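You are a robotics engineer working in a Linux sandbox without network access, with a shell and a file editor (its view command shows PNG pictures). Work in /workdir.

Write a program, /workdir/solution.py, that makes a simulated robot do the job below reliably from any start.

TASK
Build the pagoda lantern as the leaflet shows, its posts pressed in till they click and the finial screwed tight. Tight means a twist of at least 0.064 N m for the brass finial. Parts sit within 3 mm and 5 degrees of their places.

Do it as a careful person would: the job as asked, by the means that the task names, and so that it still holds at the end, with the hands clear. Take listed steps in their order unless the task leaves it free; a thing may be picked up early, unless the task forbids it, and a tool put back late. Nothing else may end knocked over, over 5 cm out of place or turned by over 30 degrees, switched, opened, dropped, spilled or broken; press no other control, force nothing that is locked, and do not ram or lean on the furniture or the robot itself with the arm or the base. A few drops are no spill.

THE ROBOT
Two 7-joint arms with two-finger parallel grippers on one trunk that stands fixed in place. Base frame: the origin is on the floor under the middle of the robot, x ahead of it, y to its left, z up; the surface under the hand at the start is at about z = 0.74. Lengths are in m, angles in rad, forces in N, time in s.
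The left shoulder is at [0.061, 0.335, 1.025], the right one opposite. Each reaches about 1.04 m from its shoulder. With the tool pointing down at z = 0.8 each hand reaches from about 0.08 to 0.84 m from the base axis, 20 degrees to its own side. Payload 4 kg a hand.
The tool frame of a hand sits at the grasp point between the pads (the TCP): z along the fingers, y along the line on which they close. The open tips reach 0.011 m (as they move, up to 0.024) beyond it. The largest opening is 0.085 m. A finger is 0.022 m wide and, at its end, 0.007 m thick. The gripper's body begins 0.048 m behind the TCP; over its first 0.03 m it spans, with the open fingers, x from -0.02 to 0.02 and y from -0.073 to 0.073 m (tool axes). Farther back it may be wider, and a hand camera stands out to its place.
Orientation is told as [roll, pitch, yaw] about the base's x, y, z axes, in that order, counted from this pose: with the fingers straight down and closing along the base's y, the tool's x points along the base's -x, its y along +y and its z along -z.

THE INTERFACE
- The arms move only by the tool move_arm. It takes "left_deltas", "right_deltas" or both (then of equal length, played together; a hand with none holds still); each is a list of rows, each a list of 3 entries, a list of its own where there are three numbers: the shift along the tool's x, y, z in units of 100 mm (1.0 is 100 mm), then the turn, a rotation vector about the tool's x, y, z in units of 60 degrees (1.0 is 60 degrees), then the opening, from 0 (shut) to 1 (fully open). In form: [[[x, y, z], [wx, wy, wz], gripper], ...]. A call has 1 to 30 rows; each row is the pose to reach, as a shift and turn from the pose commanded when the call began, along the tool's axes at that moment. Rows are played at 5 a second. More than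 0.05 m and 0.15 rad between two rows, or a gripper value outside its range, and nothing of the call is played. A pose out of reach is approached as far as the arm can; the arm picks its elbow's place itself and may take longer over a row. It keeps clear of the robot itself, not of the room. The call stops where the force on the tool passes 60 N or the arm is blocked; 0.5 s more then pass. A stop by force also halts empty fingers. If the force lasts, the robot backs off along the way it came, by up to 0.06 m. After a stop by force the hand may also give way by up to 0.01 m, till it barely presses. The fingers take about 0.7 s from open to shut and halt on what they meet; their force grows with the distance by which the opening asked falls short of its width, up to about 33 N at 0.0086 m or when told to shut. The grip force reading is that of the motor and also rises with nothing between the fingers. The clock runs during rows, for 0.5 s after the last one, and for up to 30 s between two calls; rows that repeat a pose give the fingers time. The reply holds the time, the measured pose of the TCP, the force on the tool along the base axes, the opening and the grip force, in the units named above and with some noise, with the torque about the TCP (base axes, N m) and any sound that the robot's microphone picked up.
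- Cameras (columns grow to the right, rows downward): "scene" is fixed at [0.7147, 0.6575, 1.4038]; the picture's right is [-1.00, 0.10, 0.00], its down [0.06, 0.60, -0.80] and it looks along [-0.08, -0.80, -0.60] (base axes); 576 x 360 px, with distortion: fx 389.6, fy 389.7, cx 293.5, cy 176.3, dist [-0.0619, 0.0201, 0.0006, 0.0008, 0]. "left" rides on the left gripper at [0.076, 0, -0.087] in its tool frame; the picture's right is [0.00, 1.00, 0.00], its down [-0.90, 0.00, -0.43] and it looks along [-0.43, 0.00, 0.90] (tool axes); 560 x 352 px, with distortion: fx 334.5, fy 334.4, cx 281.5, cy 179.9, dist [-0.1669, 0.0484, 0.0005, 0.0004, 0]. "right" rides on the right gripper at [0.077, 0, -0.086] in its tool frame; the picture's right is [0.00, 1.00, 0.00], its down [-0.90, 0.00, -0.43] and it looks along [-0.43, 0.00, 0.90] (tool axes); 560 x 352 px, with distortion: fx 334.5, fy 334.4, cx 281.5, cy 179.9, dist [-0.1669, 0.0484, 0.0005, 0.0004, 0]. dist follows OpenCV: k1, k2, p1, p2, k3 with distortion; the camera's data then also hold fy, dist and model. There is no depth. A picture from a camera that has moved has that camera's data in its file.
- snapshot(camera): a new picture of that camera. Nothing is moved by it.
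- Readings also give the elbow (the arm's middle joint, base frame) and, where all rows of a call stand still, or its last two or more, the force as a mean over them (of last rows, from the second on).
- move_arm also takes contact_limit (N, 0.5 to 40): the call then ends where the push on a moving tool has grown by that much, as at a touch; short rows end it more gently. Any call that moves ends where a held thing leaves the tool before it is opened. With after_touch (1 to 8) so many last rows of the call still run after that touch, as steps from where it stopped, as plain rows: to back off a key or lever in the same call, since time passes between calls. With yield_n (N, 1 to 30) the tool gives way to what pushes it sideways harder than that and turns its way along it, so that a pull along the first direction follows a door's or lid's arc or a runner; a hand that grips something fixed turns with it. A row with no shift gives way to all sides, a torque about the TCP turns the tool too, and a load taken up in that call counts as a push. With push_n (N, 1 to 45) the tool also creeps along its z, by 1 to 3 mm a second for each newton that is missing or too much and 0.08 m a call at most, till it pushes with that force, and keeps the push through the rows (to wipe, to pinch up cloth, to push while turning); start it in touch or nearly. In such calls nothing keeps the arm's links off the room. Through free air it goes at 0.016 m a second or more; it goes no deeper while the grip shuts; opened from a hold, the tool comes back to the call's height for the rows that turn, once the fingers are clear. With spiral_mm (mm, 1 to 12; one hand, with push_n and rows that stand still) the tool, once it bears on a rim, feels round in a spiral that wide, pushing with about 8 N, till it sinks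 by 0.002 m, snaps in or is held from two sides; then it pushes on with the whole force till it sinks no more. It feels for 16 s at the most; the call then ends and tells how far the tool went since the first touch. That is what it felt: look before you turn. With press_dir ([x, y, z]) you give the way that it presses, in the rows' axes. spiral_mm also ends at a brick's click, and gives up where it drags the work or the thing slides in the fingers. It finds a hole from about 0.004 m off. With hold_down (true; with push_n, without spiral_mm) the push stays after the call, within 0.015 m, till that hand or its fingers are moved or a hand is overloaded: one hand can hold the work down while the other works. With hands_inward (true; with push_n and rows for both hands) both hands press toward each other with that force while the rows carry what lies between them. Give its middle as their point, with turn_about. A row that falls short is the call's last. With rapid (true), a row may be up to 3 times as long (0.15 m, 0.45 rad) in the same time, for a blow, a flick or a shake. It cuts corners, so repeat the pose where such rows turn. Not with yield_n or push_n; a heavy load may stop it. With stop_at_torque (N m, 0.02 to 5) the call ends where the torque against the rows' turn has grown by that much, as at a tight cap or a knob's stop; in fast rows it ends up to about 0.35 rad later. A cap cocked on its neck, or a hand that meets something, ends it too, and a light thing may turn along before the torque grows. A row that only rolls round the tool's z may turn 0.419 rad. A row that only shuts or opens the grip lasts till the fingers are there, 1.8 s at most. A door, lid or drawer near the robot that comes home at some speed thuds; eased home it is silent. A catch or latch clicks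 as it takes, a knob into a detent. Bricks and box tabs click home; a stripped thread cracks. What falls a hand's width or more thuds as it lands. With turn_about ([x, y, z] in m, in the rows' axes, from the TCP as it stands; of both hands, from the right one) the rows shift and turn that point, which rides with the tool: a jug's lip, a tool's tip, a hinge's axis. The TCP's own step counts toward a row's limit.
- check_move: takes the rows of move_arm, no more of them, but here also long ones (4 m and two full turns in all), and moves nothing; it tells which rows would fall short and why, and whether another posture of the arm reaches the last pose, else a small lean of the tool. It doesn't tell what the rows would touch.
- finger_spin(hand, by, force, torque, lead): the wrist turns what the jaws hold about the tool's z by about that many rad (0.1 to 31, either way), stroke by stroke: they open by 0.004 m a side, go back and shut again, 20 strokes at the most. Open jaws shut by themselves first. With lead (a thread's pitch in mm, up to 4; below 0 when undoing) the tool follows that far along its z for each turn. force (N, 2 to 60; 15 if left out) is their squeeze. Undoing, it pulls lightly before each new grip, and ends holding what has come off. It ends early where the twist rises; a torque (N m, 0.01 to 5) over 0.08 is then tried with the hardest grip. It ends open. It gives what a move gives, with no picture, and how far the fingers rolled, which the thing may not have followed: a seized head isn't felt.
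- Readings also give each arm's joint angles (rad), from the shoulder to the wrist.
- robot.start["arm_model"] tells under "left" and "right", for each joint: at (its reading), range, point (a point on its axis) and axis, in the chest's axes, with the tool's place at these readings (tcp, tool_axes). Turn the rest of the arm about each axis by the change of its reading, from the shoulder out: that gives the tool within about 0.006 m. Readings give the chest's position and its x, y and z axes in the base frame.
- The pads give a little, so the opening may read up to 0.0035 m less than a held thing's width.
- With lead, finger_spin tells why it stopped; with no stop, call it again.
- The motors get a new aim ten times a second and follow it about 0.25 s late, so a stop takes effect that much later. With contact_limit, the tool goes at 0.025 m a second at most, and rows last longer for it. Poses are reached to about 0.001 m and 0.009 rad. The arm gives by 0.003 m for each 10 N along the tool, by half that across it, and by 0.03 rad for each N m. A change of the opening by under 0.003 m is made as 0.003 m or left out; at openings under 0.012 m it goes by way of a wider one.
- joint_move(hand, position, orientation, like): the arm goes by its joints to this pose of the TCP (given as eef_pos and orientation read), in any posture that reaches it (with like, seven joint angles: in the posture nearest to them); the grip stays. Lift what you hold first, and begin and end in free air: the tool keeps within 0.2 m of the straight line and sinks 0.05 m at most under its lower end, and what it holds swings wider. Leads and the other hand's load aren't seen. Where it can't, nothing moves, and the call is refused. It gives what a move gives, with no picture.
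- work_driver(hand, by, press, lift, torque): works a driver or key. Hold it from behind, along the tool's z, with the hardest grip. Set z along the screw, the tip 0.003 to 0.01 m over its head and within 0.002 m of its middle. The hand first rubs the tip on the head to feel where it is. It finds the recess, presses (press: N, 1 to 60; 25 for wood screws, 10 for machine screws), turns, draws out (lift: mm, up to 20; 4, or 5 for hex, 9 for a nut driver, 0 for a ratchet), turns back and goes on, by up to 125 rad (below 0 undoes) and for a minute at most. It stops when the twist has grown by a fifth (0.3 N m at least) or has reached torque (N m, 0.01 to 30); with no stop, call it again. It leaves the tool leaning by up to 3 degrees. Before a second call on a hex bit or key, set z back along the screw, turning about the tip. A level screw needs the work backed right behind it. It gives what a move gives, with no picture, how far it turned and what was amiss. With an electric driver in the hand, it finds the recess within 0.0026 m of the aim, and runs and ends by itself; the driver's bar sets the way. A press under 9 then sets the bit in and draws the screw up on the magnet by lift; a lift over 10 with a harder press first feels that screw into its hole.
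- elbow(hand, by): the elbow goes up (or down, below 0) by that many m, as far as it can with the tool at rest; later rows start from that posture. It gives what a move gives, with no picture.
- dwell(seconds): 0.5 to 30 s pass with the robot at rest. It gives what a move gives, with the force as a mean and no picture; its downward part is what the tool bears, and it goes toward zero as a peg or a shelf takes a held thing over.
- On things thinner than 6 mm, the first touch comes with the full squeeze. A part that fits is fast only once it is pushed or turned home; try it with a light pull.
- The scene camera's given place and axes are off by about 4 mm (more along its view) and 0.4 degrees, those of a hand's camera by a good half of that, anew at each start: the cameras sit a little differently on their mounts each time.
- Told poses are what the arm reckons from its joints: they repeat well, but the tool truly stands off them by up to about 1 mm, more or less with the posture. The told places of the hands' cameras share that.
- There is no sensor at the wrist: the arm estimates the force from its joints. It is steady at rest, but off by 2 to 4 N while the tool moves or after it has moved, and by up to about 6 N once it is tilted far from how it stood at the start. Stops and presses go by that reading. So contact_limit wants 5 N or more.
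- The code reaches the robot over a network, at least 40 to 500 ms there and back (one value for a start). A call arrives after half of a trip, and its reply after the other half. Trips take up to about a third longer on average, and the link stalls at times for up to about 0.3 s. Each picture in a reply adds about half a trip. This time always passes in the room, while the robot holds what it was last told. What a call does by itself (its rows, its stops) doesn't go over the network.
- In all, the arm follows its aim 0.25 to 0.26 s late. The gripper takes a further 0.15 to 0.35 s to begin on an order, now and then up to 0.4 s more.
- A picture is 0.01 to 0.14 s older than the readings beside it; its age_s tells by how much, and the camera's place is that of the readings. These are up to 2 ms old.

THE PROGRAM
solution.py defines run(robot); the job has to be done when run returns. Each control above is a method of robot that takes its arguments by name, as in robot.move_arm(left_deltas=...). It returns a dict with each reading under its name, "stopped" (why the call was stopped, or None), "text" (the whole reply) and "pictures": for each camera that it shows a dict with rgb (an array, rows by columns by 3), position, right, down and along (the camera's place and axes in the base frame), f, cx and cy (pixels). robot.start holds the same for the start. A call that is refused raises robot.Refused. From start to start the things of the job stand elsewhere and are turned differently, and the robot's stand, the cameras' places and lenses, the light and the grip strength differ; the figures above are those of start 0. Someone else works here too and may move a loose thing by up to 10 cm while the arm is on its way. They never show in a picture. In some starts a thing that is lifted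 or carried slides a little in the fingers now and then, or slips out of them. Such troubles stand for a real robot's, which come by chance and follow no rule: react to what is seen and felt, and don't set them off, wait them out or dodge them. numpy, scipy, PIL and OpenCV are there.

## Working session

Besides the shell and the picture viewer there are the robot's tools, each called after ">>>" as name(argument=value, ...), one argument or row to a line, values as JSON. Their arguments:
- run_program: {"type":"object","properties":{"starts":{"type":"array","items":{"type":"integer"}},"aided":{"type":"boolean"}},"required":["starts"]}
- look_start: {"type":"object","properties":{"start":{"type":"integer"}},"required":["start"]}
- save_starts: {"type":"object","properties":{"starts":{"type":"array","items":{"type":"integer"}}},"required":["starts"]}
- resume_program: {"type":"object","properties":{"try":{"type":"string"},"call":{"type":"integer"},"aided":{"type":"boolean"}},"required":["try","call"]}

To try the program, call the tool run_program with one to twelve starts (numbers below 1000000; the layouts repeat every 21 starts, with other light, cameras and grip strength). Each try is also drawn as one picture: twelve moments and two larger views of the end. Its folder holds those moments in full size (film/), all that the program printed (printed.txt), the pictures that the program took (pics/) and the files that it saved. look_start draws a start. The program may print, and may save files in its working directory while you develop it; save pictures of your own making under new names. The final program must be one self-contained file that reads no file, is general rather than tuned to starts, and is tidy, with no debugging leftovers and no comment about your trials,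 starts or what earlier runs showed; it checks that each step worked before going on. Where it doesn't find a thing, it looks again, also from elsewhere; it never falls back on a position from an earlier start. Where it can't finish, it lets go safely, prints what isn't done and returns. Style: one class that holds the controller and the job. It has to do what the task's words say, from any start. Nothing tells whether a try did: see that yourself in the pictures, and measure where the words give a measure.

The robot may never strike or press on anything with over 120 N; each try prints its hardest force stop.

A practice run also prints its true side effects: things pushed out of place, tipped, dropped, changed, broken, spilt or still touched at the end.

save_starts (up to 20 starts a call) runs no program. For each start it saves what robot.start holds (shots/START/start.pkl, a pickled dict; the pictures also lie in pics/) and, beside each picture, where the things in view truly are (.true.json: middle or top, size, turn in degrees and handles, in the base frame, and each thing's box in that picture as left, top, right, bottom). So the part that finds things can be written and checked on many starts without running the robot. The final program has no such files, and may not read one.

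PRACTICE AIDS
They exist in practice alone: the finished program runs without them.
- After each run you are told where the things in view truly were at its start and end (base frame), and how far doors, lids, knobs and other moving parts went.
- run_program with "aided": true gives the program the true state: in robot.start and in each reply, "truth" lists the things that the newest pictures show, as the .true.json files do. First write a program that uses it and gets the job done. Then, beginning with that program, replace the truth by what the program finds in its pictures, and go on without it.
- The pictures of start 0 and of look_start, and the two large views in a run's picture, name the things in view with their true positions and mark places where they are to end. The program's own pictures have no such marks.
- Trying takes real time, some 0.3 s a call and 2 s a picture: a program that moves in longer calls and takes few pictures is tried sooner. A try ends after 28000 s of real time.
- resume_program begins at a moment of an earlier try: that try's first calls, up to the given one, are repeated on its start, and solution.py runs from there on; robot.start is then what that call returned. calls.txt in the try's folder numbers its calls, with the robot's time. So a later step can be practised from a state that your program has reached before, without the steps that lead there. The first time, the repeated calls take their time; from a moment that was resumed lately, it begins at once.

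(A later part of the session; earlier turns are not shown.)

```bash
cd /workdir; cat src/a_head.py src/a2_shapes.py
```

```text
"""Builds the pagoda lantern: four posts, the votive, four panes, the roof and the finial.

Poses are 4 x 4 matrices in the base frame. A thing's own frame lies in the middle of its
foot, with z up its axis. Lengths are in m, angles in rad, forces in N.
"""
import re
from copy import deepcopy
from types import SimpleNamespace as Record

import cv2
import numpy as np
from scipy.ndimage import binary_dilation, binary_opening, distance_transform_edt, gaussian_filter1d, label, maximum_filter
from scipy.spatial import ConvexHull
from scipy.spatial.transform import Rotation

HANDS = ("left", "right")
UP = np.array([0.0, 0.0, 1.0])
TABLE = 0.74

# The arm and the gripper.
UPPER_ARM, FOREARM, WRIST, REACH = 0.4208, 0.3143, 0.3095, 0.724
FULL_OPENING, PAD = 0.085, 0.011
FLIP = np.diag([1.0, -1.0, -1.0, 1.0])

# The map of the table: its corner, the size of a cell, the number of cells, and every other cell's place.
MAP_CORNER, CELL, MAP_SIZE = np.array([0.3, -0.7]), 0.002, (400, 700)
MAP_POINTS = np.dstack([MAP_CORNER + CELL * np.dstack(np.indices(MAP_SIZE)), np.zeros(MAP_SIZE)])[::2, ::2]

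# The room that each thing takes, as boxes (half length, half width, bottom, top).
BOXES = {
    "plinth": [(0.072, 0.072, 0.0, 0.024), (0.026, 0.026, 0.024, 0.033)],
    "post": [(0.008, 0.008, 0.0, 0.117)],
    "votive": [(0.02, 0.02, 0.0, 0.06)],
    "pane": [(0.0455, 0.0015, 0.0, 0.094)],
    "roof": [(0.081, 0.081, 0.0, 0.03), (0.048, 0.048, 0.03, 0.046), (0.028, 0.028, 0.046, 0.06),
             (0.016, 0.016, 0.06, 0.08), (0.003, 0.003, 0.08, 0.089)],
    "finial": [(0.0135, 0.0135, 0.0, 0.04)],
    "post block": [(0.055, 0.055, 0.0, 0.022)],
    "pane block": [(0.055, 0.095, 0.0, 0.026)],
}

# How each part is held: its width and the jaws' gap around it, the height of the grip on it, how far the
# fingertips reach past that, their least height over its foot, the number of ways round, the greatest lean.
GRIPS = {
    "plinth": Record(width=0.052, gap=0.07, height=0.03, depth=PAD, floor=0.0255, ways=24, lean=0.31),
    "post": Record(width=0.016, gap=0.032, height=0.099, depth=PAD, floor=0.003, ways=4, lean=1.05),
    "votive": Record(width=0.04, gap=0.054, height=0.05, depth=PAD, floor=0.003, ways=24, lean=1.05),
    "pane": Record(width=0.003, gap=0.018, height=0.077, depth=PAD, floor=0.003, ways=2, lean=0.85),
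    "roof": Record(width=0.032, gap=0.052, height=0.07, depth=PAD, floor=0.0605, ways=4, lean=0.75),
    "finial": Record(width=0.027, gap=0.044, height=0.022, depth=0.016, floor=0.0025, ways=36, lean=1.05),
}

# The parts in the leaflet's order: how far above its seat each enters, how far short of it it may be let go,
# and the push with which it feels for the way in.
PARTS = {
    "post": Record(entry=0.011, short=0.004, push=12),
    "votive": Record(entry=0.009, short=0.004, push=8),
    "pane": Record(entry=0.105, short=0.04, push=6),
    "roof": Record(entry=0.01, short=0.004, push=8),
    "finial": Record(entry=0.003, short=0.002, push=8),
}
STUD_HEIGHT, THREAD_LENGTH, THREAD_PITCH = 0.086, 0.006, 0.001
TIGHT = 0.13  # N m: twice the twist that is asked for
SLIDE = 0.01  # room for a carried part to slide down in the fingers
STOPOVER = 3.0  # the cost of putting a part down on its way
PATIENCE = 14  # the number of setbacks after which the job is given up

# How freely a fit may shift and turn a thing on the table, a thing in a holder or the hand, and a camera.
ON_TABLE = np.array([0.01, 0.01, 0.0, 0.0, 0.0, 0.15])
IN_PLACE = np.array([0.001, 0.001, 0.0, 0.0, 0.0, 0.02])
SLIDING = np.array([0.001, 0.001, 0.005, 0.0, 0.0, 0.02])
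ON_MOUNT = np.array([0.002, 0.002, 0.003, 0.004, 0.004, 0.004])


class Setback(Exception):
    """Something went otherwise than planned, so the table has to be looked over anew."""


def pose(x=0.0, y=0.0, z=0.0, yaw=0.0, lean=0.0, side=0.0):
    """The pose, or an array of poses, at a point and turned by yaw, then lean, then side."""
    x, y, z, yaw, lean, side = np.broadcast_arrays(x, y, z, yaw, lean, side)
    turns = Rotation.from_euler("ZYX", np.stack([yaw, -lean, side], -1).reshape(-1, 3))
    result = np.tile(np.eye(4), x.shape + (1, 1))
    result[..., :3, :3] = turns.as_matrix().reshape(x.shape + (3, 3))
    result[..., :3, 3] = np.stack([x, y, z], -1)
    return result


def tool(*numbers, **named):
    """A pose of the tool: fingers down, the camera on the side of yaw, the fingers leaning there."""
    return pose(*numbers, **named) @ FLIP


def tool_numbers(tools, near=0.0):
    """The inverse of tool(), with the yaw that lies nearest to the given one."""
    yaw = near + wrap(np.arctan2(tools[..., 1, 0], tools[..., 0, 0]) - near)
    lean = np.arcsin(np.clip(tools[..., 2, 0], -1, 1))
    side = np.arctan2(-tools[..., 2, 1], -tools[..., 2, 2])
    return np.concatenate([tools[..., :3, 3], np.stack([yaw, lean, side], -1)], -1)


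def wrap(angle):
    return (angle + np.pi) % (2 * np.pi) - np.pi


def unit(vectors):
    return vectors / (np.linalg.norm(vectors, axis=-1, keepdims=True) + 1e-12)


def raised(poses, by):
    return pose(z=by) @ poses


def placed(poses, points):
    """Points given in the frame of a pose, or of each pose, in the base frame."""
    return points @ np.swapaxes(poses[..., :3, :3], -1, -2) + poses[..., None, :3, 3]


def distance(first, second):
    return np.linalg.norm(first[..., :3, 3] - second[..., :3, 3], axis=-1)


def yaw_of(frame):
    return np.arctan2(frame[1, 0], frame[0, 0])


def upright(frame):
    return frame[2, 2] > 0.9


def box_points(box, count=2):
    length, width, bottom, top = box
    steps = np.linspace(-1, 1, count)
    return np.array([(length * a, width * b, (bottom + top + (top - bottom) * c) / 2)
                     for a in steps for b in steps for c in steps])


def fingertip(opening):
    """How far the fingertips reach beyond the TCP."""
    return np.sqrt(0.0575 ** 2 - (opening / 2 - 0.0057) ** 2) - 0.033


def hand_points(opening):
    """Points on the fingers, and on the rest of the hand, in the tool frame."""
    half, tip = opening / 2, fingertip(opening)
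    outline = [(0, 0, 11), (7, 0, 11), (0, 8, 11), (8, 8, 11), (0, 16, 11), (10, 16, 11),
               (0, 26, 11), (12, 26, 11), (0, 37, 11), (8, 40, 19), (15, 42, 19), (24, 44, 13),
               (32, 51, 13), (36, 60, 10), (6, 52, 19), (18, 54, 19)]
    fingers = [(a * width / 1e3, b * (half + out / 1e3), tip - back / 1e3)
               for out, back, width in outline for a in (-1, 0, 1) for b in (-1, 1)]
    body = [(x, y, -0.048) for x in (-0.02, 0, 0.02) for y in np.linspace(-1, 1, 9) * (half + 0.04)]
    body += [(x, y, z) for x in (-0.02, 0.02) for y in np.linspace(-0.066, 0.066, 9) for z in (-0.062, -0.08)]
    body += [(x, y, -0.087 + 0.47 * (x - 0.076)) for x in np.linspace(0.04, 0.1, 5) for y in (-0.021, 0, 0.021)]
    body += [(x, y, z) for x, z in ((0.108, -0.1), (-0.045, -0.1), (-0.068, -0.1), (-0.068, -0.12),
                                    (-0.068, -0.14)) for y in (-0.024, -0.008, 0.008, 0.024)]
    body += [(0.09, y, z) for y in np.linspace(-0.045, 0.045, 5) for z in (-0.15, -0.19)]
    body += [(0.046 * np.cos(a), 0.046 * np.sin(a), z) for a in np.arange(10) * np.pi / 5
             for z in np.linspace(-0.095, -0.35, 11)]
    return np.array(fingers), np.array(body)


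def stances(kind):
    """The ways in which a thing can stand or lie on the table."""
    lying = {"post": (0.0079, np.pi / 2, 0.06), "votive": (0.02, np.pi / 2, 0.03), "finial": (0.0135, 1.47, 0.022)}
    if kind not in lying:
        return [] if kind == "pane" else [pose(z=TABLE)]
    height, tilt, middle = lying[kind]
    return [pose(z=TABLE), pose(z=TABLE + height, lean=tilt) @ pose(z=-middle)]


def kit():
    """The things of the job, as yet unplaced, with the posts and the panes in their blocks."""
    things = {kind: Record(kind=kind, pose=pose(z=TABLE), holder=None, home=False)
              for kind in ("plinth", "roof", "post block", "pane block", "votive", "finial")}
    stored = [("post", pose(x, y, TABLE + 0.01)) for x in (-0.03, 0.03) for y in (-0.03, 0.03)]
    stored += [("pane", pose(0.0, y, TABLE + 0.006)) for y in (-0.075, -0.025, 0.025, 0.075)]
    return [*things.values(), *(Record(kind=kind, pose=where, holder=things[kind + " block"], home=False)
                                for kind, where in stored)]


def seats(kind):
    """Where parts of a kind belong, in the plinth's frame: a list of places, each in every way round."""
    quarters = np.arange(4) * np.pi / 2
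    if kind == "post":
        return [pose(yaw=turn) @ pose(0.05, 0.05, 0.013, quarters) for turn in quarters]
    if kind == "pane":
        return [pose(yaw=turn) @ pose(0.0, 0.05, 0.024, quarters[::2]) for turn in quarters]
    if kind == "roof":
        return [pose(z=0.119, yaw=quarters)]
    height = 0.024 if kind == "votive" else 0.119 + STUD_HEIGHT
    return [pose(z=height, yaw=np.arange(12) * np.pi / 6)]

def solid(colour, points, sharp=True):
    """A convex piece of a thing; its outline is fitted to pictures if it is sharp."""
    hull = ConvexHull(points)
    return Record(colour=colour, points=np.array(points)[hull.vertices], sharp=sharp,
                  planes=np.unique(hull.equations.round(7), axis=0))


def slab(length, width, bottom, top, x=0.0, y=0.0):
    """The corners of a box that is given in mm."""
    return (box_points((length, width, bottom, top)) + (x, y, 0)) / 1e3


def lathed(*profile, sides=32):
    """Points on a turned shape whose radii and heights are given in mm."""
    angles = np.arange(sides) * 2 * np.pi / sides
    return np.array([(radius * np.cos(a), radius * np.sin(a), z) for radius, z in profile for a in angles]) / 1e3


def rods(radius, *path):
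    """Straight pieces of a round rod along a level or sloping path that is given in mm."""
    pieces = []
    for start, end in zip(np.array(path[:-1]), np.array(path[1:])):
        x, y, z = end - start
        frame = pose(*start / 1e3, np.arctan2(y, x), np.arctan2(z, np.hypot(x, y)) - np.pi / 2)
        pieces.append(placed(frame, lathed((radius, 0), (radius, np.linalg.norm(end - start)), sides=12)))
    return pieces


def fourfold(colour, *pieces):
    return [solid(colour, placed(pose(yaw=turn * np.pi / 2), points)) for points in pieces for turn in range(4)]


SHAPES = {
    "plinth": [solid("brass", slab(72, 72, 0, 6)), solid("blue", slab(68, 68, 6, 24)),
               solid("brass", lathed((26, 24), (26, 33))), solid("blue", lathed((21, 32), (21, 33.02)), False),
               *fourfold("hole", slab(5.9, 5.9, 23, 24.02, 50, 50))],
    "post": [solid("blue", slab(4, 4, 11, 117)), solid("blue", slab(5, 5, 0, 11), False),
             *fourfold("blue", np.vstack([slab(2.8, 2.8, 12, 111, 5.05, 5.05), slab(1.8, 1.8, 117, 117, 6.05, 6.05)]))],
    "votive": [solid("pink", lathed((20, 0), (20, 57.8), (18.3, 59.5)))],
    "pane": [solid("white", np.vstack([slab(45.5, 1.6, 3.5, 90.5), slab(42, 1.6, 0, 94)]))],
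    "roof": [solid("blue", np.vstack([slab(80, 80, 6, 14), slab(48, 48, 24, 24)]), False),
             solid("blue", np.vstack([slab(48, 48, 24, 24), slab(16, 16, 54, 54)]), False),
             solid("blue", slab(16, 16, 54, 80), False), solid("brass", lathed((2.9, 80), (2.9, 88), sides=12)),
             *fourfold("brass", *rods(1.5, (17, 17, 57.5), (32, 32, 41), (48, 48, 29), (64, 64, 24), (78, 78, 27)))],
    "finial": [solid("brass", lathed((11.9, 0), (11.9, 3), (8, 5.6), sides=20)),
               solid("brass", lathed((8, 3), (8, 14), sides=20)),
               solid("brass", lathed((8.3, 11), (10.5, 14), (12.5, 18), (13.3, 22), (12.7, 26), (10.2, 31), (5.8, 36),
                                     (0.9, 40), sides=24))],
    "post block": [solid("wood", slab(54.9, 54.9, 0, 22)), *fourfold("hole", slab(6, 6, 21, 22.02, 30, 30))],
    "pane block": [solid("wood", slab(54.9, 94.9, 0, 26)),
                   *[solid("hole", slab(46.5, 1.8, 25, 26.02, 0, y)) for y in (-75, -25, 25, 75)]],
}


def hand_shape(opening):
    """The fingers as the hand's own camera sees them, in the tool frame."""
    half, tip = opening * 500, fingertip(opening) * 1e3
    pieces = ([(-0.5, -0.5, 11.5), (8, -0.5, 11.5), (-0.5, 38, 11.5), (14, 38, 11.5), (13, 22, 11.5)],
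              [(5, 36, 20), (5, 58, 20), (20, 58, 20), (20, 36, 20)],
              [(14, 36, 14), (14, 60, 14), (30, 40, 14), (62 - half / 2, 66, 14), (62 - half / 2, 85, 14)])
    return [solid("hand", np.array([(a * width, side * (half + out), tip - back) for out, back, width in piece
                                    for a in (-1, 1)]) / 1e3) for piece in pieces for side in (-1, 1)]


def cast(origin, rays, bodies):
    """What each ray meets first among bodies (pose, solids): the body's number, its colour and the distance."""
    owner, colour = np.full(len(rays), -1), np.full(len(rays), "", "U5")
    depth = np.full(len(rays), np.inf)
    for number, (frame, solids) in enumerate(bodies):
        start, along = (origin - frame[:3, 3]) @ frame[:3, :3], rays @ frame[:3, :3]
        for piece in solids:
            rate = along @ piece.planes[:, :3].T + 1e-12
            reach = -(start @ piece.planes[:, :3].T + piece.planes[:, 3]) / rate
            enter, leave = np.where(rate < 0, reach, 0).max(1), np.where(rate < 0, np.inf, reach).min(1)
            hit = enter < np.minimum(leave, depth)
            owner[hit], colour[hit], depth[hit] = number, piece.colour, enter[hit]
    return owner, colour, depth


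def told_camera(picture):
    frame = pose(*picture["position"])
    frame[:3, :3] = Rotation.from_matrix(np.transpose([picture[axis] for axis in ("right", "down", "along")])).as_matrix()
    return frame


def project(view, camera, points):
    """The pixels at which a camera sees points."""
    local = (points - camera[:3, 3]) @ camera[:3, :3]
    x, y = np.moveaxis(np.clip(local[..., :2] / np.maximum(local[..., 2:], 1e-3), -1.5, 1.5), -1, 0)
    k1, k2, p1, p2, k3 = view.distortion
    r = x * x + y * y
    scale = 1 + r * (k1 + r * (k2 + r * k3))
    bent = x * scale + 2 * p1 * x * y + p2 * (r + 2 * x * x), y * scale + p1 * (r + 2 * y * y) + 2 * p2 * x * y
    return np.stack(bent, -1) * view.lens.diagonal()[:2] + view.lens[:2, 2]


def rays_through(view, camera, pixels):
    flat = cv2.undistortPointsIter(pixels.reshape(-1, 1, 2).astype(float), view.lens, view.distortion, None, None,
                                   (cv2.TERM_CRITERIA_COUNT, 12, 0)).reshape(-1, 2)
    return unit(np.column_stack([flat, np.ones(len(flat))])) @ camera[:3, :3].T


def nudge(numbers):
    """The pose of a small shift and a small rotation vector."""
    result = pose(*numbers[:3])
    result[:3, :3] = Rotation.from_rotvec(numbers[3:]).as_matrix()
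    return result


COLOURS = {"blue": (-0.35, 0.17, 0.08, 1.5), "brass": (0.06, 0.5, -2.0, -0.38), "wood": (0.13, 0.3, -0.42, -0.15),
           "pink": (0.09, 0.45, -0.06, 0.15), "table": (-0.06, 0.06, -0.07, 0.07)}


def likeness(colours, name):
    """How far colours are that of a material, from 0 to 1; holes and white count against the rest of their row."""
    if name in ("hole", "white"):
        level = np.log(colours[..., 2 if name == "white" else 1] + 8)
        return np.clip(2 * (level - level.mean(-1, keepdims=True)) * (1 if name == "white" else -1) + 0.5, -1, 2)
    red, green, blue = np.moveaxis(np.log(colours + 8), -1, 0)
    least_red, most_red, least_blue, most_blue = COLOURS[name]
    inside = np.min([red - green - least_red, most_red - red + green,
                     blue - green - least_blue, most_blue - blue + green], 0)
    return np.clip(0.5 + inside / 0.06, 0, 1)
```

```bash
cd /workdir; cat src/b_arm.py src/c_plan.py
```

```text
class LanternBuilder:
    """The controller of both arms, and the job."""

    def __init__(self, robot):
        self.robot = robot
        self.reading = robot.start
        chest, axes = np.array(robot.start["chest position"]), np.array(robot.start["chest axes"])
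        self.shoulder = {hand: chest + robot.start["arm_model"][hand]["point"][1] @ axes for hand in HANDS}
        self.aim = {hand: self.measured(hand) for hand in HANDS}
        self.opening = {hand: FULL_OPENING for hand in HANDS}
        self.rig, self.mount, self.balance = {}, {}, {}
        self.held = None
        self.clicked = False
        self.things = kit()
        self.plinth = self.things[0]
        self.clutter = np.full(MAP_SIZE, TABLE + 0.13, np.float32)
        self.bare = None

    # ---------------------------------------------------------------- moving the arms

    def call(self, control, **arguments):
        """Uses a control of the robot, keeps its readings and tells whether it was stopped."""
        self.reading = {**self.reading, **getattr(self.robot, control)(**arguments)}
        self.clicked |= bool(re.search("heard:.*(snap|click)", self.reading["text"]))
        return bool(self.reading["stopped"])

    def measured(self, hand):
        roll, pitch, yaw = self.reading[hand + "_orientation"]
        return pose(*self.reading[hand + "_eef_pos"], yaw, -pitch, roll) @ tool(yaw=np.pi)

    def bearing(self, hand, frame):
        x, y = frame[:2, 3] - self.shoulder[hand][:2]
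        return np.arctan2(y, x)

    def line(self, hand, start, end, step=0.04, turn_step=0.135):
        """Poses from start to end, turning the way round that keeps the wrist off its stop."""
        first, last = (tool_numbers(frame, self.bearing(hand, frame)) for frame in (start, end))
        change = last - first
        turn = np.hypot(change[3], np.linalg.norm(change[4:])) + 0.5 * min(abs(change[3]), abs(change[5]))
        count = int(max(np.linalg.norm(change[:3]) / step, turn / turn_step)) + 1
        return tool(*(first + change * np.linspace(0, 1, count + 1)[1:, None]).T)

    def play(self, hand, poses, **options):
        """Moves through the poses and tells whether it was stopped on the way."""
        for first in range(0, len(poses), 20):
            part = np.array(poses[first:first + 20])
            rows = [[(10 * step[:3, 3]).tolist(),
                     (Rotation.from_matrix(step[:3, :3]).as_rotvec() * 3 / np.pi).tolist(),
                     self.opening[hand] / FULL_OPENING] for step in np.linalg.inv(self.aim[hand]) @ part]
            stopped = self.call("move_arm", **{hand + "_deltas": rows}, **options)
            stopped = stopped or "out of reach" in self.reading["text"]
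            self.aim[hand] = self.measured(hand) if stopped or "push_n" in options else part[-1]
            self.check_hold()
            if stopped:
                return True
        return False

    def check_hold(self):
        held = self.held
        if held and self.reading[held.hand + "_opening"] < 0.35 * GRIPS[held.thing.kind].width:
            held.thing.pose, self.held = held.origin, None
            raise Setback(f"the {held.thing.kind} slipped out of the fingers")

    def trim(self, hand, share):
        """In free air, takes a share of the tool's error for a slip in the reckoning of its aim."""
        aim = tool_numbers(self.aim[hand])
        self.aim[hand] = tool(*(aim + share * (tool_numbers(self.measured(hand), aim[3]) - aim)))

    def fly(self, hand, poses):
        """Moves through poses that lie in free air."""
        if self.play(hand, poses):
            raise Setback(f"the {hand} hand was stopped on its way")
        self.trim(hand, 0.6)

    def move(self, hand, target, step=0.025):
        self.fly(hand, self.line(hand, self.aim[hand], target, step))

    def feel(self, hand, target, limit=6.0, step=0.004):
        """Moves straight until it touches something, and tells whether it did."""
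        return self.play(hand, self.line(hand, self.aim[hand], target, step), contact_limit=limit)

    def push(self, hand, force, rows, **options):
        down = (-self.aim[hand][2, :3]).tolist()
        self.play(hand, [self.aim[hand]] * rows, push_n=force, press_dir=down, **options)

    def jaws(self, hand, opening):
        """Sets the jaws, waits for them and tells the width between them."""
        if opening != self.opening[hand]:
            self.opening[hand] = opening
            self.play(hand, [self.aim[hand]] * 3)
        return self.reading[hand + "_opening"]

    def swing(self, hand, target):
        """Goes by the joints into a posture with the elbow up and the wrist in mid range."""
        angles = Rotation.from_matrix((target @ tool(yaw=np.pi))[:3, :3]).as_euler("xyz")
        self.call("joint_move", hand=hand, position=target[:3, 3].tolist(), orientation=angles.tolist(),
                  like=[0.0, 0.5, -0.2, 1.5, 0.1, 1.0, 0.0])
        self.aim[hand] = self.measured(hand)

    def rest_pose(self, hand):
        return tool(0.5, 1.35 * self.shoulder[hand][1], 1.03, 0.0, 0.2)

    def rest(self, hand):
        if distance(self.aim[hand], self.rest_pose(hand)) > 0.05:
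            self.fly(hand, self.route(hand, self.aim[hand], self.rest_pose(hand), self.things))

    def twisted(self, hand):
        """Whether the elbow has drifted far out or the wrist has turned over."""
        angles = self.reading[hand + "_joint angles"]
        return abs(angles[2]) > 1.45 or abs(angles[4]) > 1.9 or angles[5] < -0.05

    def unwind(self, hand):
        high = raised(self.rest_pose(hand), 0.1)
        self.play(hand, self.line(hand, self.aim[hand], raised(self.aim[hand], high[2, 3] - self.aim[hand][2, 3])))
        self.swing(hand, high)

    def travel(self, hand, target, opening=None):
        """Goes over everything on the table to the target, or as near above it as is clear, and sets the jaws."""
        self.rest(HANDS[hand == "left"])
        others = [thing for thing in self.things if not (self.held and thing is self.held.thing)]
        for _ in range(2):
            if self.twisted(hand):
                self.unwind(hand)
            self.fly(hand, self.route(hand, self.aim[hand], target, others, self.held, opening))
            if not self.twisted(hand):
                break
        if opening is not None:
            self.jaws(hand, opening)
    # ---------------------------------------------------------------- planning

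    def strain(self, hand, tools, least_bend=0.2):
        """How awkward each pose of the tool is for an arm; infinite where it is out of reach."""
        x, y, z, point = np.moveaxis(tools[..., :3, :], -1, 0)
        span = point - WRIST * z - self.shoulder[hand]
        reach, along = np.linalg.norm(span, axis=-1), unit(span)
        down = unit(along * along[..., 2:] - UP)
        cosine = np.clip((FOREARM ** 2 + reach ** 2 - UPPER_ARM ** 2) / (2 * FOREARM * reach), -1, 1)[..., None]
        forearm = cosine * along + np.sqrt(1 - cosine ** 2) * down
        bend = np.arccos(np.clip((forearm * z).sum(-1), -1, 1))
        roll = np.arctan2((forearm * y).sum(-1), (forearm * x).sum(-1))
        level = np.cross(along, down)
        twist = np.arctan2((z * level).sum(-1), (z * np.cross(level, forearm)).sum(-1))
        lean, side = np.arcsin(np.clip(x[..., 2], -1, 1)), np.arcsin(np.clip(y[..., 2], -1, 1))
        cost = ((np.maximum(reach - 0.68, 0) / 0.04) ** 2 + (roll / 2.2) ** 2 + (twist / 1.5) ** 2
                + (np.maximum(0.8 - bend, 0) / 0.4) ** 2 + ((lean - 0.2) / 0.5) ** 2 + (side / 0.1) ** 2)
        possible = ((reach < REACH) & (reach > 0.32) & (bend > least_bend) & (bend < 1.92) & (abs(roll) < 2.6)
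                    & (abs(twist) < 1.9) & (z[..., 2] < -0.45) & (lean > -0.66) & (abs(side) < 0.2))
        return np.where(possible, cost, np.inf)

    def heights(self, things):
        """The map of how high things stand on the table."""
        heights = self.clutter.copy()
        solids = [placed(thing.pose, box_points(box)) for thing in things for box in BOXES[thing.kind]]
        for corners in sorted(solids, key=lambda corners: corners[:, 2].max()):
            cells = np.round((corners[:, 1::-1] - MAP_CORNER[::-1]) / CELL * 16).astype(np.int32)
            cv2.fillConvexPoly(heights, cv2.convexHull(cells), float(corners[:, 2].max()), shift=4)
        return np.maximum(heights, self.clutter)

    @staticmethod
    def padded(heights, margin):
        size = 2 * int(margin / CELL) + 1
        return cv2.dilate(heights, np.ones((size, size), np.uint8)) + margin

    @staticmethod
    def headroom(tools, points, heights):
        """How far the tool could sink from each pose before one of the points meets the map."""
        spots = placed(tools.astype(np.float32), points.astype(np.float32))
        cells = np.clip(np.round((spots[..., :2] - MAP_CORNER) / CELL).astype(int), 0, np.array(MAP_SIZE) - 1)
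        return (spots[..., 2] - heights[cells[..., 0], cells[..., 1]]).min(-1)

    def crowding(self, tools, opening, things):
        """The cost of standing so near to the things; infinite where the hand would touch them."""
        fingers, body = hand_points(opening)
        heights = self.heights(things)
        cost = np.zeros(len(tools))
        for margin, price in ((0.0025, np.inf), (0.005, 2.0), (0.009, 1.0)):
            fine, wide = self.padded(heights, margin), self.padded(heights, margin + 0.004)
            fine[fine < TABLE + margin + 0.001] = TABLE + 0.002
            open_yet = np.flatnonzero(cost == 0)
            for part in np.array_split(open_yet, len(open_yet) // 2000 + 1):
                near = np.minimum(self.headroom(tools[part], fingers, fine), self.headroom(tools[part], body, wide))
                cost[part[near < 0]] = price
        return cost

    def arch(self, hand, start, end, points, heights):
        """Poses that lead from the start to above the end, no higher than the points need to clear the map."""
        ground = np.concatenate([[start], self.line(hand, start, end, 0.008, 0.045)])
        needed = ground[:, 2, 3] - np.minimum(self.headroom(ground, points, heights), 0)
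        ramps = 0.012 * abs(np.subtract.outer(*[np.arange(len(ground))] * 2))
        needed = (needed - ramps).max(1)
        needed = np.minimum(np.maximum.accumulate(needed), np.maximum.accumulate(needed[::-1])[::-1])
        top = raised(ground, needed - ground[:, 2, 3])
        final = raised(end, max(-self.headroom(end, points, heights), 0))
        return np.array([*self.line(hand, start, top[0], 0.02), *top[:-1:3], top[-1],
                         *self.line(hand, top[-1], final, 0.025)])

    def route(self, hand, start, end, things, held=None, opening=None):
        """Poses that lead over all things to above the end, by a detour where the arm needs one."""
        heights = self.padded(self.heights(things), 0.013)
        if held:
            boxes = [placed(np.linalg.inv(held.grip), box_points(box, 5)) for box in BOXES[held.thing.kind]]
            points, heights = np.vstack([*hand_points(GRIPS[held.thing.kind].gap), *boxes]), heights + SLIDE
        else:
            points = np.vstack(hand_points(self.opening[hand]) + hand_points(opening or self.opening[hand]))
        direct = self.arch(hand, start, end, points, heights)
        if np.isfinite(self.strain(hand, direct)).all():
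            return direct
        for share, lean in ((0.5, 0.4), (0.0, 0.4), (1.0, 0.4)):
            between = start + share * (end - start)
            stop = tool(*between[:2, 3], max(start[2, 3], end[2, 3]), self.bearing(hand, between), lean)
            first = self.arch(hand, start, stop, points, heights)
            detour = np.concatenate([first, self.arch(hand, first[-1], end, points, heights)])
            if np.isfinite(self.strain(hand, detour)).all():
                return detour
        return direct

    @staticmethod
    def grips(kind, stance):
        """Poses of the tool that would hold a thing that stands or lies like this, in the thing's frame."""
        rule = GRIPS[kind]
        ways, leans = np.meshgrid(np.arange(rule.ways) * 2 * np.pi / rule.ways, np.arange(-31, 32) / 10)
        tip = fingertip(rule.width)
        tools = stance @ tool(z=rule.height, yaw=ways.ravel(), lean=leans.ravel()) @ pose(z=rule.depth - tip)
        tools = tools[(tools[:, 2, 2] < -np.cos(rule.lean)) & (abs(tools[:, 2, 1]) < 0.2) & (tools[:, 2, 0] > -0.6)]
        corners = box_points((PAD, rule.gap / 2 + 0.007, tip, tip))
        lowest = placed(tools, corners)[..., 2].min(-1)
        foot = stance[2, 3] if upright(stance) else TABLE
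        return np.linalg.inv(stance) @ raised(tools, np.maximum(foot + rule.floor - lowest, 0))

    def handling(self, kind, poses, grips, things):
        """The cost of holding a thing among other things, for each hand, pose of the thing and grip."""
        tools = poses[:, None] @ grips
        cost = np.array([self.strain(hand, tools) + self.strain(hand, raised(tools, 0.06)) for hand in HANDS]) / 2
        usable = np.isfinite(cost).any(0)
        cost[:, usable] += self.crowding(tools[usable], GRIPS[kind].gap, things)
        return cost

    def onward(self, kind, poses, goals, later, things):
        """The least cost of moving a thing from each of these poses to a goal, with the goal's later cost."""
        if not len(poses) or not len(goals):
            return np.full(len(poses), np.inf)
        grips = self.grips(kind, poses[0])
        putting = (self.handling(kind, goals, grips, things) + later[:, None]).min(1)
        usable = np.isfinite(putting).any(0)
        cost = self.handling(kind, poses, grips[usable], things) + putting[:, None, usable]
        return cost.min((0, 2), initial=np.inf)

    def plan(self, choices, goals, things, later=None):
        """The easiest way to take one of the choices to one of the goals, or None."""
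        options = []
        for thing in choices:
            others = [other for other in things if other is not thing]
            grips = self.grips(thing.kind, thing.pose)
            taking = self.handling(thing.kind, thing.pose[None], grips, others)
            usable = np.isfinite(taking).any((0, 1))
            grips = grips[usable]
            cost = taking[..., usable] + self.handling(thing.kind, goals, grips, others)
            if later is not None:
                cost += later[:, None]
            for index in np.argsort(cost, axis=None)[:min(60, np.isfinite(cost).sum())]:
                hand, goal, grip = np.unravel_index(index, cost.shape)
                options.append(Record(cost=cost[hand, goal, grip], hand=HANDS[hand], thing=thing, others=others,
                                      goal=goal, grip=grips[grip]))
        for plan in sorted(options, key=lambda option: option.cost):
            take, put = plan.thing.pose @ plan.grip, goals[plan.goal] @ plan.grip
            if np.isfinite(self.strain(plan.hand, self.route(plan.hand, take, put, plan.others, plan))).all():
                return plan
        return None

    def easiest(self, tools, things=None):
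        """The hand, and the pose among these, that suit best for work with shut fingers."""
        crowded = 0.0 if things is None else self.crowding(tools, 0.0, things)
        costs = np.array([self.strain(hand, raised(tools, 0.02)) + crowded for hand in HANDS])
        if not np.isfinite(costs).any():
            raise Setback("a place is out of reach")
        hand, index = np.unravel_index(costs.argmin(), costs.shape)
        return HANDS[hand], tools[index]

    @staticmethod
    def loose(kind, things):
        return [thing for thing in things if thing.kind == kind and not (thing.holder and thing.holder.kind == "plinth")]

    def free_seats(self, kind, things):
        """The seats of a kind that are still empty, in the plinth's frame."""
        plinth = things[0]
        taken = [thing.pose for thing in things if thing.kind == kind and thing.holder is plinth]
        return [seat for seat in seats(kind) if all(distance(plinth.pose @ seat[0], other) > 0.02 for other in taken)]

    def next_plan(self, kind, things):
        """The way to fill the hardest free seat of a kind that can be filled at one go, or None."""
        choices = [thing for thing in self.loose(kind, things) if upright(thing.pose) or kind == "post"]
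        plans = []
        for seat in self.free_seats(kind, things):
            plan = self.plan(choices, things[0].pose @ seat, things)
            if plan:
                plans.append(Record(**vars(plan), seat=seat[plan.goal]))
        return max(plans, key=lambda plan: plan.cost, default=None)

    def rehearse(self, place):
        """Plans the lantern with its plinth at a place: the hardest step's cost, and all things after it."""
        things, hardest = deepcopy(self.things), 0.0
        things[0].pose = place
        for kind in ("post", "votive", "pane", "roof"):
            for thing in self.loose(kind, things):
                plan = Record(thing=thing, seat=seats(kind)[0][0], cost=0.0)
                if kind in ("post", "pane"):
                    plan = self.next_plan(kind, things)
                if plan is None:
                    return np.inf, things
                plan.thing.pose, plan.thing.holder, hardest = place @ plan.seat, things[0], max(hardest, plan.cost)
        return hardest, things

    def plinth_places(self):
        """Clear places near the plinth, those first from which its sides are easiest to reach."""
        plinth = self.plinth
        shifts = [(0.0, 0.0)] + [(r * np.cos(a), r * np.sin(a)) for r in (0.015, 0.03, 0.044, 0.07, 0.1)
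                                 for a in np.arange(12) * np.pi / 6]
        moves = np.array([(*shift, turn) for shift in shifts for turn in (0, -0.15, 0.15, -0.3, 0.3, -0.45, 0.45)])
        places = pose(moves[:, 0], moves[:, 1]) @ plinth.pose @ pose(yaw=moves[:, 2])
        size = np.hypot(moves[:, 0], moves[:, 1])
        cost = 15 * size + 10 * (size > 0.045) + abs(moves[:, 2])
        grips = tool(z=GRIPS["pane"].height + 0.13, lean=np.arange(7) / 10)
        cost += np.max([np.min([self.strain(hand, places[:, None, None] @ seat[:, None] @ grips).min((1, 2))
                                for hand in HANDS], 0) for seat in seats("pane")], 0)
        others = self.heights([thing for thing in self.things if thing is not plinth])
        outline = box_points(BOXES["plinth"][0], 15)
        for margin, price in ((0.02, 0.5), (0.006, np.inf)):
            cost[self.headroom(places, outline, self.padded(others, margin)) < -margin - 0.002] += price
        return places[np.argsort(cost)[:np.isfinite(cost).sum()]]

    def spots(self, things, count=14):
        """Points of the bare table with much room round them, and not far from the robot."""
        free = self.bare & (self.heights(things) <= TABLE)
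        room = cv2.distanceTransform(free.astype(np.uint8), cv2.DIST_L2, 5) * CELL
        points = MAP_CORNER + CELL * np.dstack(np.indices(MAP_SIZE))
        far = np.min([np.linalg.norm(points - self.shoulder[hand][:2], axis=-1) for hand in HANDS], 0)
        score = np.where(room > 0.035, np.minimum(room, 0.08) - 0.5 * np.maximum(far - 0.68, 0), -np.inf)
        spots = []
        while len(spots) < count and np.isfinite(score).any():
            spots.append(points[np.unravel_index(score.argmax(), MAP_SIZE)])
            score[np.linalg.norm(points - spots[-1], axis=-1) < 0.03] = -np.inf
        if not spots:
            raise Setback("there is no room on the table")
        return np.array(spots)

    def stopovers(self, thing, goals, others):
        """Poses on the table by way of which a thing can get to the goals among others, and the cost from each."""
        around = others + [other for other in self.things if other is not thing]
        x, y = self.spots(around).T[:, :, None]
        floor = self.padded(self.heights(around), 0.008)

        def spread(stance):
            poses = (pose(x, y, 0.0, np.arange(16) * np.pi / 8) @ stance).reshape(-1, 4, 4)
            return poses, self.headroom(poses, box_points(BOXES[thing.kind][0], 9), floor) > -0.018

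        def usable(poses, clear, cost):
            keep = clear & np.isfinite(cost)
            return poses[keep], cost[keep] + STOPOVER

        poses, cost = goals, np.zeros(len(goals))
        if thing.kind not in ("post", "pane"):
            standing, clear = spread(pose(z=TABLE))
            alike = 16 if GRIPS[thing.kind].ways > 4 else 1
            onward = np.repeat(self.onward(thing.kind, standing[::alike], poses, cost, others), alike)
            poses, cost = usable(standing, clear, onward)
        if not upright(thing.pose):
            lying, clear = spread(stances(thing.kind)[-1])
            lying, further = usable(lying, clear, self.onward(thing.kind, lying, poses, cost, others))
            poses, cost = np.concatenate([poses, lying]), np.concatenate([cost, further])
        return poses[cost > 0], cost[cost > 0]
```

```bash
cd /workdir; cat src/d1_fit.py src/d2_find.py
```

```text
    # ---------------------------------------------------------------- fitting shapes to pictures

    def look(self, hand):
        """Takes a picture with a hand's camera; a held thing is taken to have moved along with that camera."""
        self.call("snapshot", camera=hand)
        picture = self.reading["pictures"][hand]
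        lens = np.array([[picture["f"], 0, picture["cx"]], [0, picture["fy"], picture["cy"]], [0, 0, 1]])
        view = Record(hand=hand, rgb=picture["rgb"].astype(np.float32), told=told_camera(picture), lens=lens,
                      distortion=np.array(picture["dist"], float), opening=self.reading[hand + "_opening"],
                      tool=self.measured(hand))
        if self.held:
            self.held.thing.pose = view.told @ self.rig[hand] @ np.linalg.inv(self.held.grip)
            self.held.grip = np.linalg.inv(self.held.thing.pose) @ view.tool
        self.rig[hand] = np.linalg.inv(view.told) @ view.tool
        return view

    def camera(self, view):
        return view.told @ self.mount[view.hand]

    def sample(self, view, pixels):
        """The picture's colours at pixels, balanced so that the table is grey."""
        columns, rows = np.moveaxis(pixels.astype(np.float32), -1, 0)
        return cv2.remap(view.rgb, columns, rows, cv2.INTER_LINEAR, borderMode=cv2.BORDER_REPLICATE) * self.balance[view.hand]

    def scene(self, view, things):
        """The bodies in a picture: the given things, then all others, then the hand."""
        others = [other for other in self.things if not any(other is thing for thing in things)]
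        return [(thing.pose, SHAPES[thing.kind]) for thing in things + others] + [(view.tool, hand_shape(view.opening))]

    def outline(self, view, things):
        """Points on the things' visible outlines, with their pixels, normals and the colours on both sides."""
        camera, points, tangents, inner = self.camera(view), [], [], []
        for thing in things:
            for piece in SHAPES[thing.kind]:
                corners = placed(thing.pose, piece.points)
                local = (corners - camera[:3, 3]) @ camera[:3, :3]
                if piece.sharp and local[:, 2].min() > 0.02:
                    flat = (local[:, :2] / local[:, 2:] * view.lens[0, 0]).astype(np.float32)
                    ring = cv2.convexHull(flat, returnPoints=False).ravel()
                    ring = np.append(ring, ring[0])
                    lengths = np.append(0, np.cumsum(np.linalg.norm(np.diff(flat[ring], axis=0), axis=1)))
                    side, share = np.divmod(np.interp(np.arange(1, lengths[-1], 3), lengths, range(len(ring))), 1)
                    start, end = corners[ring[side.astype(int)]], corners[ring[side.astype(int) + 1]]
                    points += list(start + share[:, None] * (end - start))
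                    tangents += list(unit(end - start))
                    inner += [piece.colour] * len(side)
        points, tangents, inner = np.reshape(points, (-1, 3)), np.reshape(tangents, (-1, 3)), np.array(inner, "U5")
        pixels = project(view, camera, points)
        normals = unit(project(view, camera, points + 1e-4 * tangents) - pixels) @ [[0, -1], [1, 0]]
        shown = np.flatnonzero(((pixels > 3) & (pixels < np.array(view.rgb.shape[1::-1]) - 4)).all(1))
        outer = inner.copy()
        if len(shown):
            probes = pixels[shown] + np.array([-1.6, 0.3, 2.0])[:, None, None] * normals[shown]
            hits = cast(camera[:3, 3], rays_through(view, camera, probes), self.scene(view, things))
            owner, colour, depth = (hit.reshape(3, -1) for hit in hits)
            outer[shown] = colour[2]
            far = np.linalg.norm(points[shown] - camera[:3, 3], axis=1)
            shown = shown[(owner[0] < len(things)) & (colour[0] == inner[shown]) & (depth[0] > far - 0.03)
                          & (colour[1:] != inner[shown]).all(0) & (colour != "hand").all(0)]
        return Record(points=points[shown], pixels=pixels[shown], normals=normals[shown],
                      inner=inner[shown], outer=outer[shown])

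    def edges(self, view, things, reach):
        """Looks across the things' outlines, as far as the reach, for the edges that the picture has."""
        marks = self.outline(view, things)
        marks.found = np.zeros(len(marks.points), bool)
        if not len(marks.points):
            return marks
        far = np.linalg.norm(marks.points.mean(0) - view.told[:3, 3])
        span = max(reach * view.lens[0, 0] / far, 2.0)
        steps = np.arange(-span - 1.5, span + 1.51, 0.25)
        lines = marks.pixels[:, None] + steps[:, None] * marks.normals[:, None]
        along = marks.normals[:, None, ::-1] * (1, -1)
        colours = sum(self.sample(view, lines + shift * along) for shift in (-1, 0, 1)) / 3
        change = np.zeros(colours[:, 12:, 0].shape)
        for names, sign in ((marks.inner, 1), (marks.outer, -1)):
            for name in set(names):
                like = likeness(colours[names == name], name or "table")
                change[names == name] += np.maximum(sign * (like[:, :-12] - like[:, 12:]), 0)
        slope = 4 * np.linalg.norm(gaussian_filter1d(colours, 2.4, axis=1, order=1), axis=-1)[:, 6:-6]
        peak = (slope[:, 1:-1] >= slope[:, :-2]) & (slope[:, 1:-1] > slope[:, 2:])
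        strength = peak * (slope * np.minimum(change, 1))[:, 1:-1]
        best = (strength / (1 + (steps[7:-7] / span) ** 2)).argmax(1)
        before, at, after = (np.take_along_axis(slope, best[:, None] + step, 1)[:, 0] for step in range(3))
        offsets = steps[best + 7] + 0.125 * (before - after) / np.minimum(before - 2 * at + after, -1e-6)
        marks.pixels = marks.pixels + offsets[:, None] * marks.normals
        marks.found = strength[np.arange(len(best)), best] > 4
        return marks

    def fit(self, thing, views, slack, reach=0.008, mount_slack=0.0):
        """Moves a thing and what it holds till their outlines lie on the pictures' edges; tells the share that does.

        The slack says how freely it shifts along, and turns about, the base's axes; the mount's slack says
        the same of the camera of the first view.
        """
        things = self.group(thing)
        hand, scales = views[0].hand, np.concatenate([slack, mount_slack * np.ones(6)])
        for share in (1, 0.6, 0.3, 0.1, 0.05):
            marks = [self.edges(view, things, share * reach) for view in views]
            pivot = pose(*placed(thing.pose, box_points(BOXES[thing.kind][0])).mean(0))

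            def errors(change):
                motion, mount = pivot @ nudge(change[:6]) @ np.linalg.inv(pivot), nudge(change[6:])
                return np.concatenate([((project(view, self.camera(view) @ mount, placed(motion, mark.points))
                                         - mark.pixels) * mark.normals).sum(1)[mark.found]
                                       for view, mark in zip(views, marks)])

            start, step = errors(np.zeros(12)), np.zeros(12)
            slopes = np.column_stack([(errors(0.01 * change) - start) / 0.01 for change in np.diag(scales)])
            for width in np.geomspace(max(2 * np.abs(start).mean() if len(start) else 0, 0.5), 0.4 + share, 8):
                weighted = slopes.T / (1 + ((start + slopes @ step) / width) ** 2)
                step = np.linalg.solve(weighted @ slopes + np.eye(12), -weighted @ start)
            left = errors(step * scales)
            self.put(thing, pivot @ nudge((step * scales)[:6]) @ np.linalg.inv(pivot) @ thing.pose)
            self.mount[hand] = self.mount[hand] @ nudge((step * scales)[6:])
        return (abs(left) < 1).sum() / max(sum(len(mark.found) for mark in marks), 20)


    # ---------------------------------------------------------------- finding the things

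    def group(self, thing):
        return [thing] + [other for other in self.things if other.holder is thing]

    def put(self, thing, where):
        motion = where @ np.linalg.inv(thing.pose)
        for member in self.group(thing):
            member.pose = motion @ member.pose

    def evidence(self, views, colour, height):
        """For each picture, how far every other cell of the map looks like a material, and which it shows."""
        likes, shown = [], []
        for view in views:
            camera = self.camera(view)
            pixels = project(view, camera, MAP_POINTS + height * UP)
            fingers = project(view, camera, placed(view.tool, np.array([[PAD, 0, fingertip(view.opening)]])))
            likes.append(likeness(self.sample(view, pixels), colour))
            shown.append(((pixels > 0) & (pixels < (view.rgb.shape[1] - 1, fingers[0, 1] - 2))).all(-1))
        return np.array(likes) * shown, np.array(shown)

    def matches(self, thing, stance, views):
        """The places at which the pictures have the colours of a thing in that stance, with their scores."""
        half = int(np.linalg.norm(placed(stance, box_points(BOXES[thing.kind][0]))[:, :2], axis=1).max() / 2 / CELL) + 4
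        x, y = np.mgrid[-half:half + 1, -half:half + 1] * 2 * CELL
        bodies = [(stance @ np.linalg.inv(thing.pose) @ member.pose, SHAPES[member.kind])
                  for member in self.group(thing) if member.kind != "pane"]
        rays = unit(np.stack([x, y, 0 * x + TABLE - 20], -1)).reshape(-1, 3)
        owner, colour, depth = (hits.reshape(x.shape) for hits in cast(20 * UP, rays, bodies))
        height = 20 - np.minimum(depth, 20)
        patches = [(colour == name) & (height // 0.012 == level) for name in COLOURS
                   for level in np.unique(height[colour == name] // 0.012)]
        total = sum(np.sqrt(patch.sum()) for patch in patches)
        rim = binary_dilation(owner >= 0, iterations=3) & ~binary_dilation(owner >= 0)
        layers = [(colour[patch][0], height[patch].mean(), patch / np.sqrt(patch.sum()) / total)
                  for patch in sorted(patches, key=np.sum)]
        layers += [(*layers[-1][:2], -0.5 * rim / rim.sum()), ("table", TABLE, 0.4 * rim / rim.sum())]
        yaws = np.arange(64) * np.pi / 32
        scores = np.zeros((len(yaws), *MAP_POINTS.shape[:2]), np.float32)
        for name, level, weights in layers:
            likes, shown = self.evidence(views, name, level)
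            mean = (likes.sum(0) / (shown.sum(0) + 0.3)).astype(np.float32)
            for score, yaw in zip(scores, yaws):
                turn = cv2.getRotationMatrix2D((half, half), np.degrees(yaw), 1)
                score += cv2.filter2D(mean, -1, cv2.warpAffine(weights, turn, x.shape))
        peaks = (scores > 0.45) & (scores == maximum_filter(scores, (25, 9, 9), mode="wrap"))
        return [(scores[way, row, column], pose(*MAP_POINTS[row, column, :2], 0.0, yaws[way]) @ stance)
                for way, row, column in np.argwhere(peaks)]

    def locate(self, thing, views, slack=ON_TABLE, reach=0.008, least=0.5):
        """Refines a thing's pose, and tells whether the pictures show it there; if not, its pose stays."""
        before = thing.pose
        if self.fit(thing, views, slack, reach) > least:
            return True
        self.put(thing, before)
        return False

    def find(self, thing, views):
        """Searches the whole table for a thing, and tells whether it was found."""
        matches = [match for stance in stances(thing.kind) for match in self.matches(thing, stance, views)]
        tried = []
        for _, where in sorted(matches, key=lambda match: -match[0]):
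            if len(tried) < 30 and not any(upright(where) and upright(other) and distance(where, other) < 0.012
                                           for other in tried):
                tried.append(where)
                self.put(thing, where)
                if self.locate(thing, views, reach=min(max(BOXES[thing.kind][0]) / 4, 0.024), least=0.6):
                    return True
        self.put(thing, pose(z=TABLE))
        return False

    def confirm(self, thing, view):
        """Makes sure from a close view that a thing is where it was, and refines its pose."""
        if not self.locate(thing.holder or thing, [view]):
            raise Setback(f"the {(thing.holder or thing).kind} is no longer where it was")
        if thing.holder and not self.locate(thing, [view], IN_PLACE, 0.003, 0.4):
            thing.holder = None
            raise Setback(f"the {thing.kind} is not in its place")

    def view_of(self, hand, thing, yaw=0.0, lean=0.44):
        """Looks at a thing from nearby, with the hand turned and leaning as nearly like this as it can."""
        yaws, leans = (a.ravel() for a in np.meshgrid(np.arange(-13, 14) / 10, np.arange(-4, 18) / 20))
        targets = tool(*thing.pose[:3, 3], self.bearing(hand, thing.pose) + yaws, leans) @ pose(0.002, 0.0, -0.175)
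        cost = 0.1 * self.strain(hand, raised(targets, 0.02), 0.55) + (yaws - yaw) ** 2 + 4 * (leans - lean) ** 2
        if not np.isfinite(cost).any():
            raise Setback(f"the {thing.kind} is out of reach")
        self.travel(hand, targets[cost.argmin()], FULL_OPENING)
        return self.look(hand)

    def overview(self, attempt):
        """Pictures of the whole table from above, taken from other places at each attempt."""
        shift = 0.03 * min(attempt, 1) * np.array([np.cos(2.4 * attempt), np.sin(2.4 * attempt)])
        views = []
        for hand in sorted(HANDS, key=lambda hand: -distance(self.aim[hand], self.rest_pose(hand))):
            for spot in ((0.5, 0.1), (0.66, 0.1), (0.66, 0.32), (0.5, 0.32)):
                x, y = spot + shift
                self.travel(hand, tool(x, y * np.sign(self.shoulder[hand][1]), 1.08, 0.0, 0.5), FULL_OPENING)
                views.append(self.look(hand))
        return views

    def calibrate(self, views):
        """Finds each camera's colour cast from the table, and how it truly sits from views round the plinth."""
        for hand in HANDS:
            colours = np.concatenate([view.rgb[:200:4, ::4].reshape(-1, 3) for view in views if view.hand == hand])
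            greys = colours[(colours.max(1) < 1.35 * colours.min(1)) & (colours.min(1) > 80)]
            self.balance[hand], self.mount[hand] = 160 / np.median(greys, 0), np.eye(4)
        matches = self.matches(self.plinth, pose(z=TABLE), views)
        if not matches:
            raise Setback("the plinth is not to be seen")
        self.plinth.pose = max(matches, key=lambda match: match[0])[1]
        for hand in (views[-1].hand, views[0].hand):
            own = [view for view in views if view.hand == hand]
            own += [self.view_of(hand, self.plinth, *way) for way in ((-1.3, 0.25), (0, 0.7), (0, -0.1), (1.3, 0.25))]
            if self.fit(self.plinth, own, ON_TABLE, 0.012, ON_MOUNT) < 0.6:
                raise Setback("the plinth is no longer where it was")

    def map_table(self, views):
        """Maps where the table is bare, and gives a height to all else on it that doesn't belong to the job."""
        self.clutter = np.full(MAP_SIZE, TABLE, np.float32)
        known = self.padded(self.heights(self.things), 0.012)[::2, ::2] > TABLE + 0.013
        grey = self.evidence(views, "table", TABLE)[0].max(0) > 0.5
        patches = label(binary_opening(grey | known, iterations=3))[0]
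        table = patches == np.bincount(patches.ravel())[1:].argmax() + 1
        foreign = binary_opening(np.maximum.accumulate(table & ~known) & ~table, iterations=3)
        heights = foreign * np.minimum(0.05 + 1.2 * CELL * distance_transform_edt(foreign), 0.15)
        self.clutter += np.kron(heights, np.ones((2, 2)))
        self.bare = np.kron(table & grey, np.ones((2, 2))) > 0

    def survey(self, attempt):
        """Looks the table over, and finds every thing that isn't where it was."""
        views = self.overview(attempt)
        if self.bare is None:
            self.calibrate(views)
        lost = [thing for thing in self.things if thing.holder is None and not self.locate(thing, views)]
        for thing in lost:
            self.put(thing, pose(z=TABLE))
        missing = [thing.kind for thing in lost if not self.find(thing, views)]
        self.map_table(views)
        if missing:
            raise Setback(f"the {missing[0]} is not to be seen")
```

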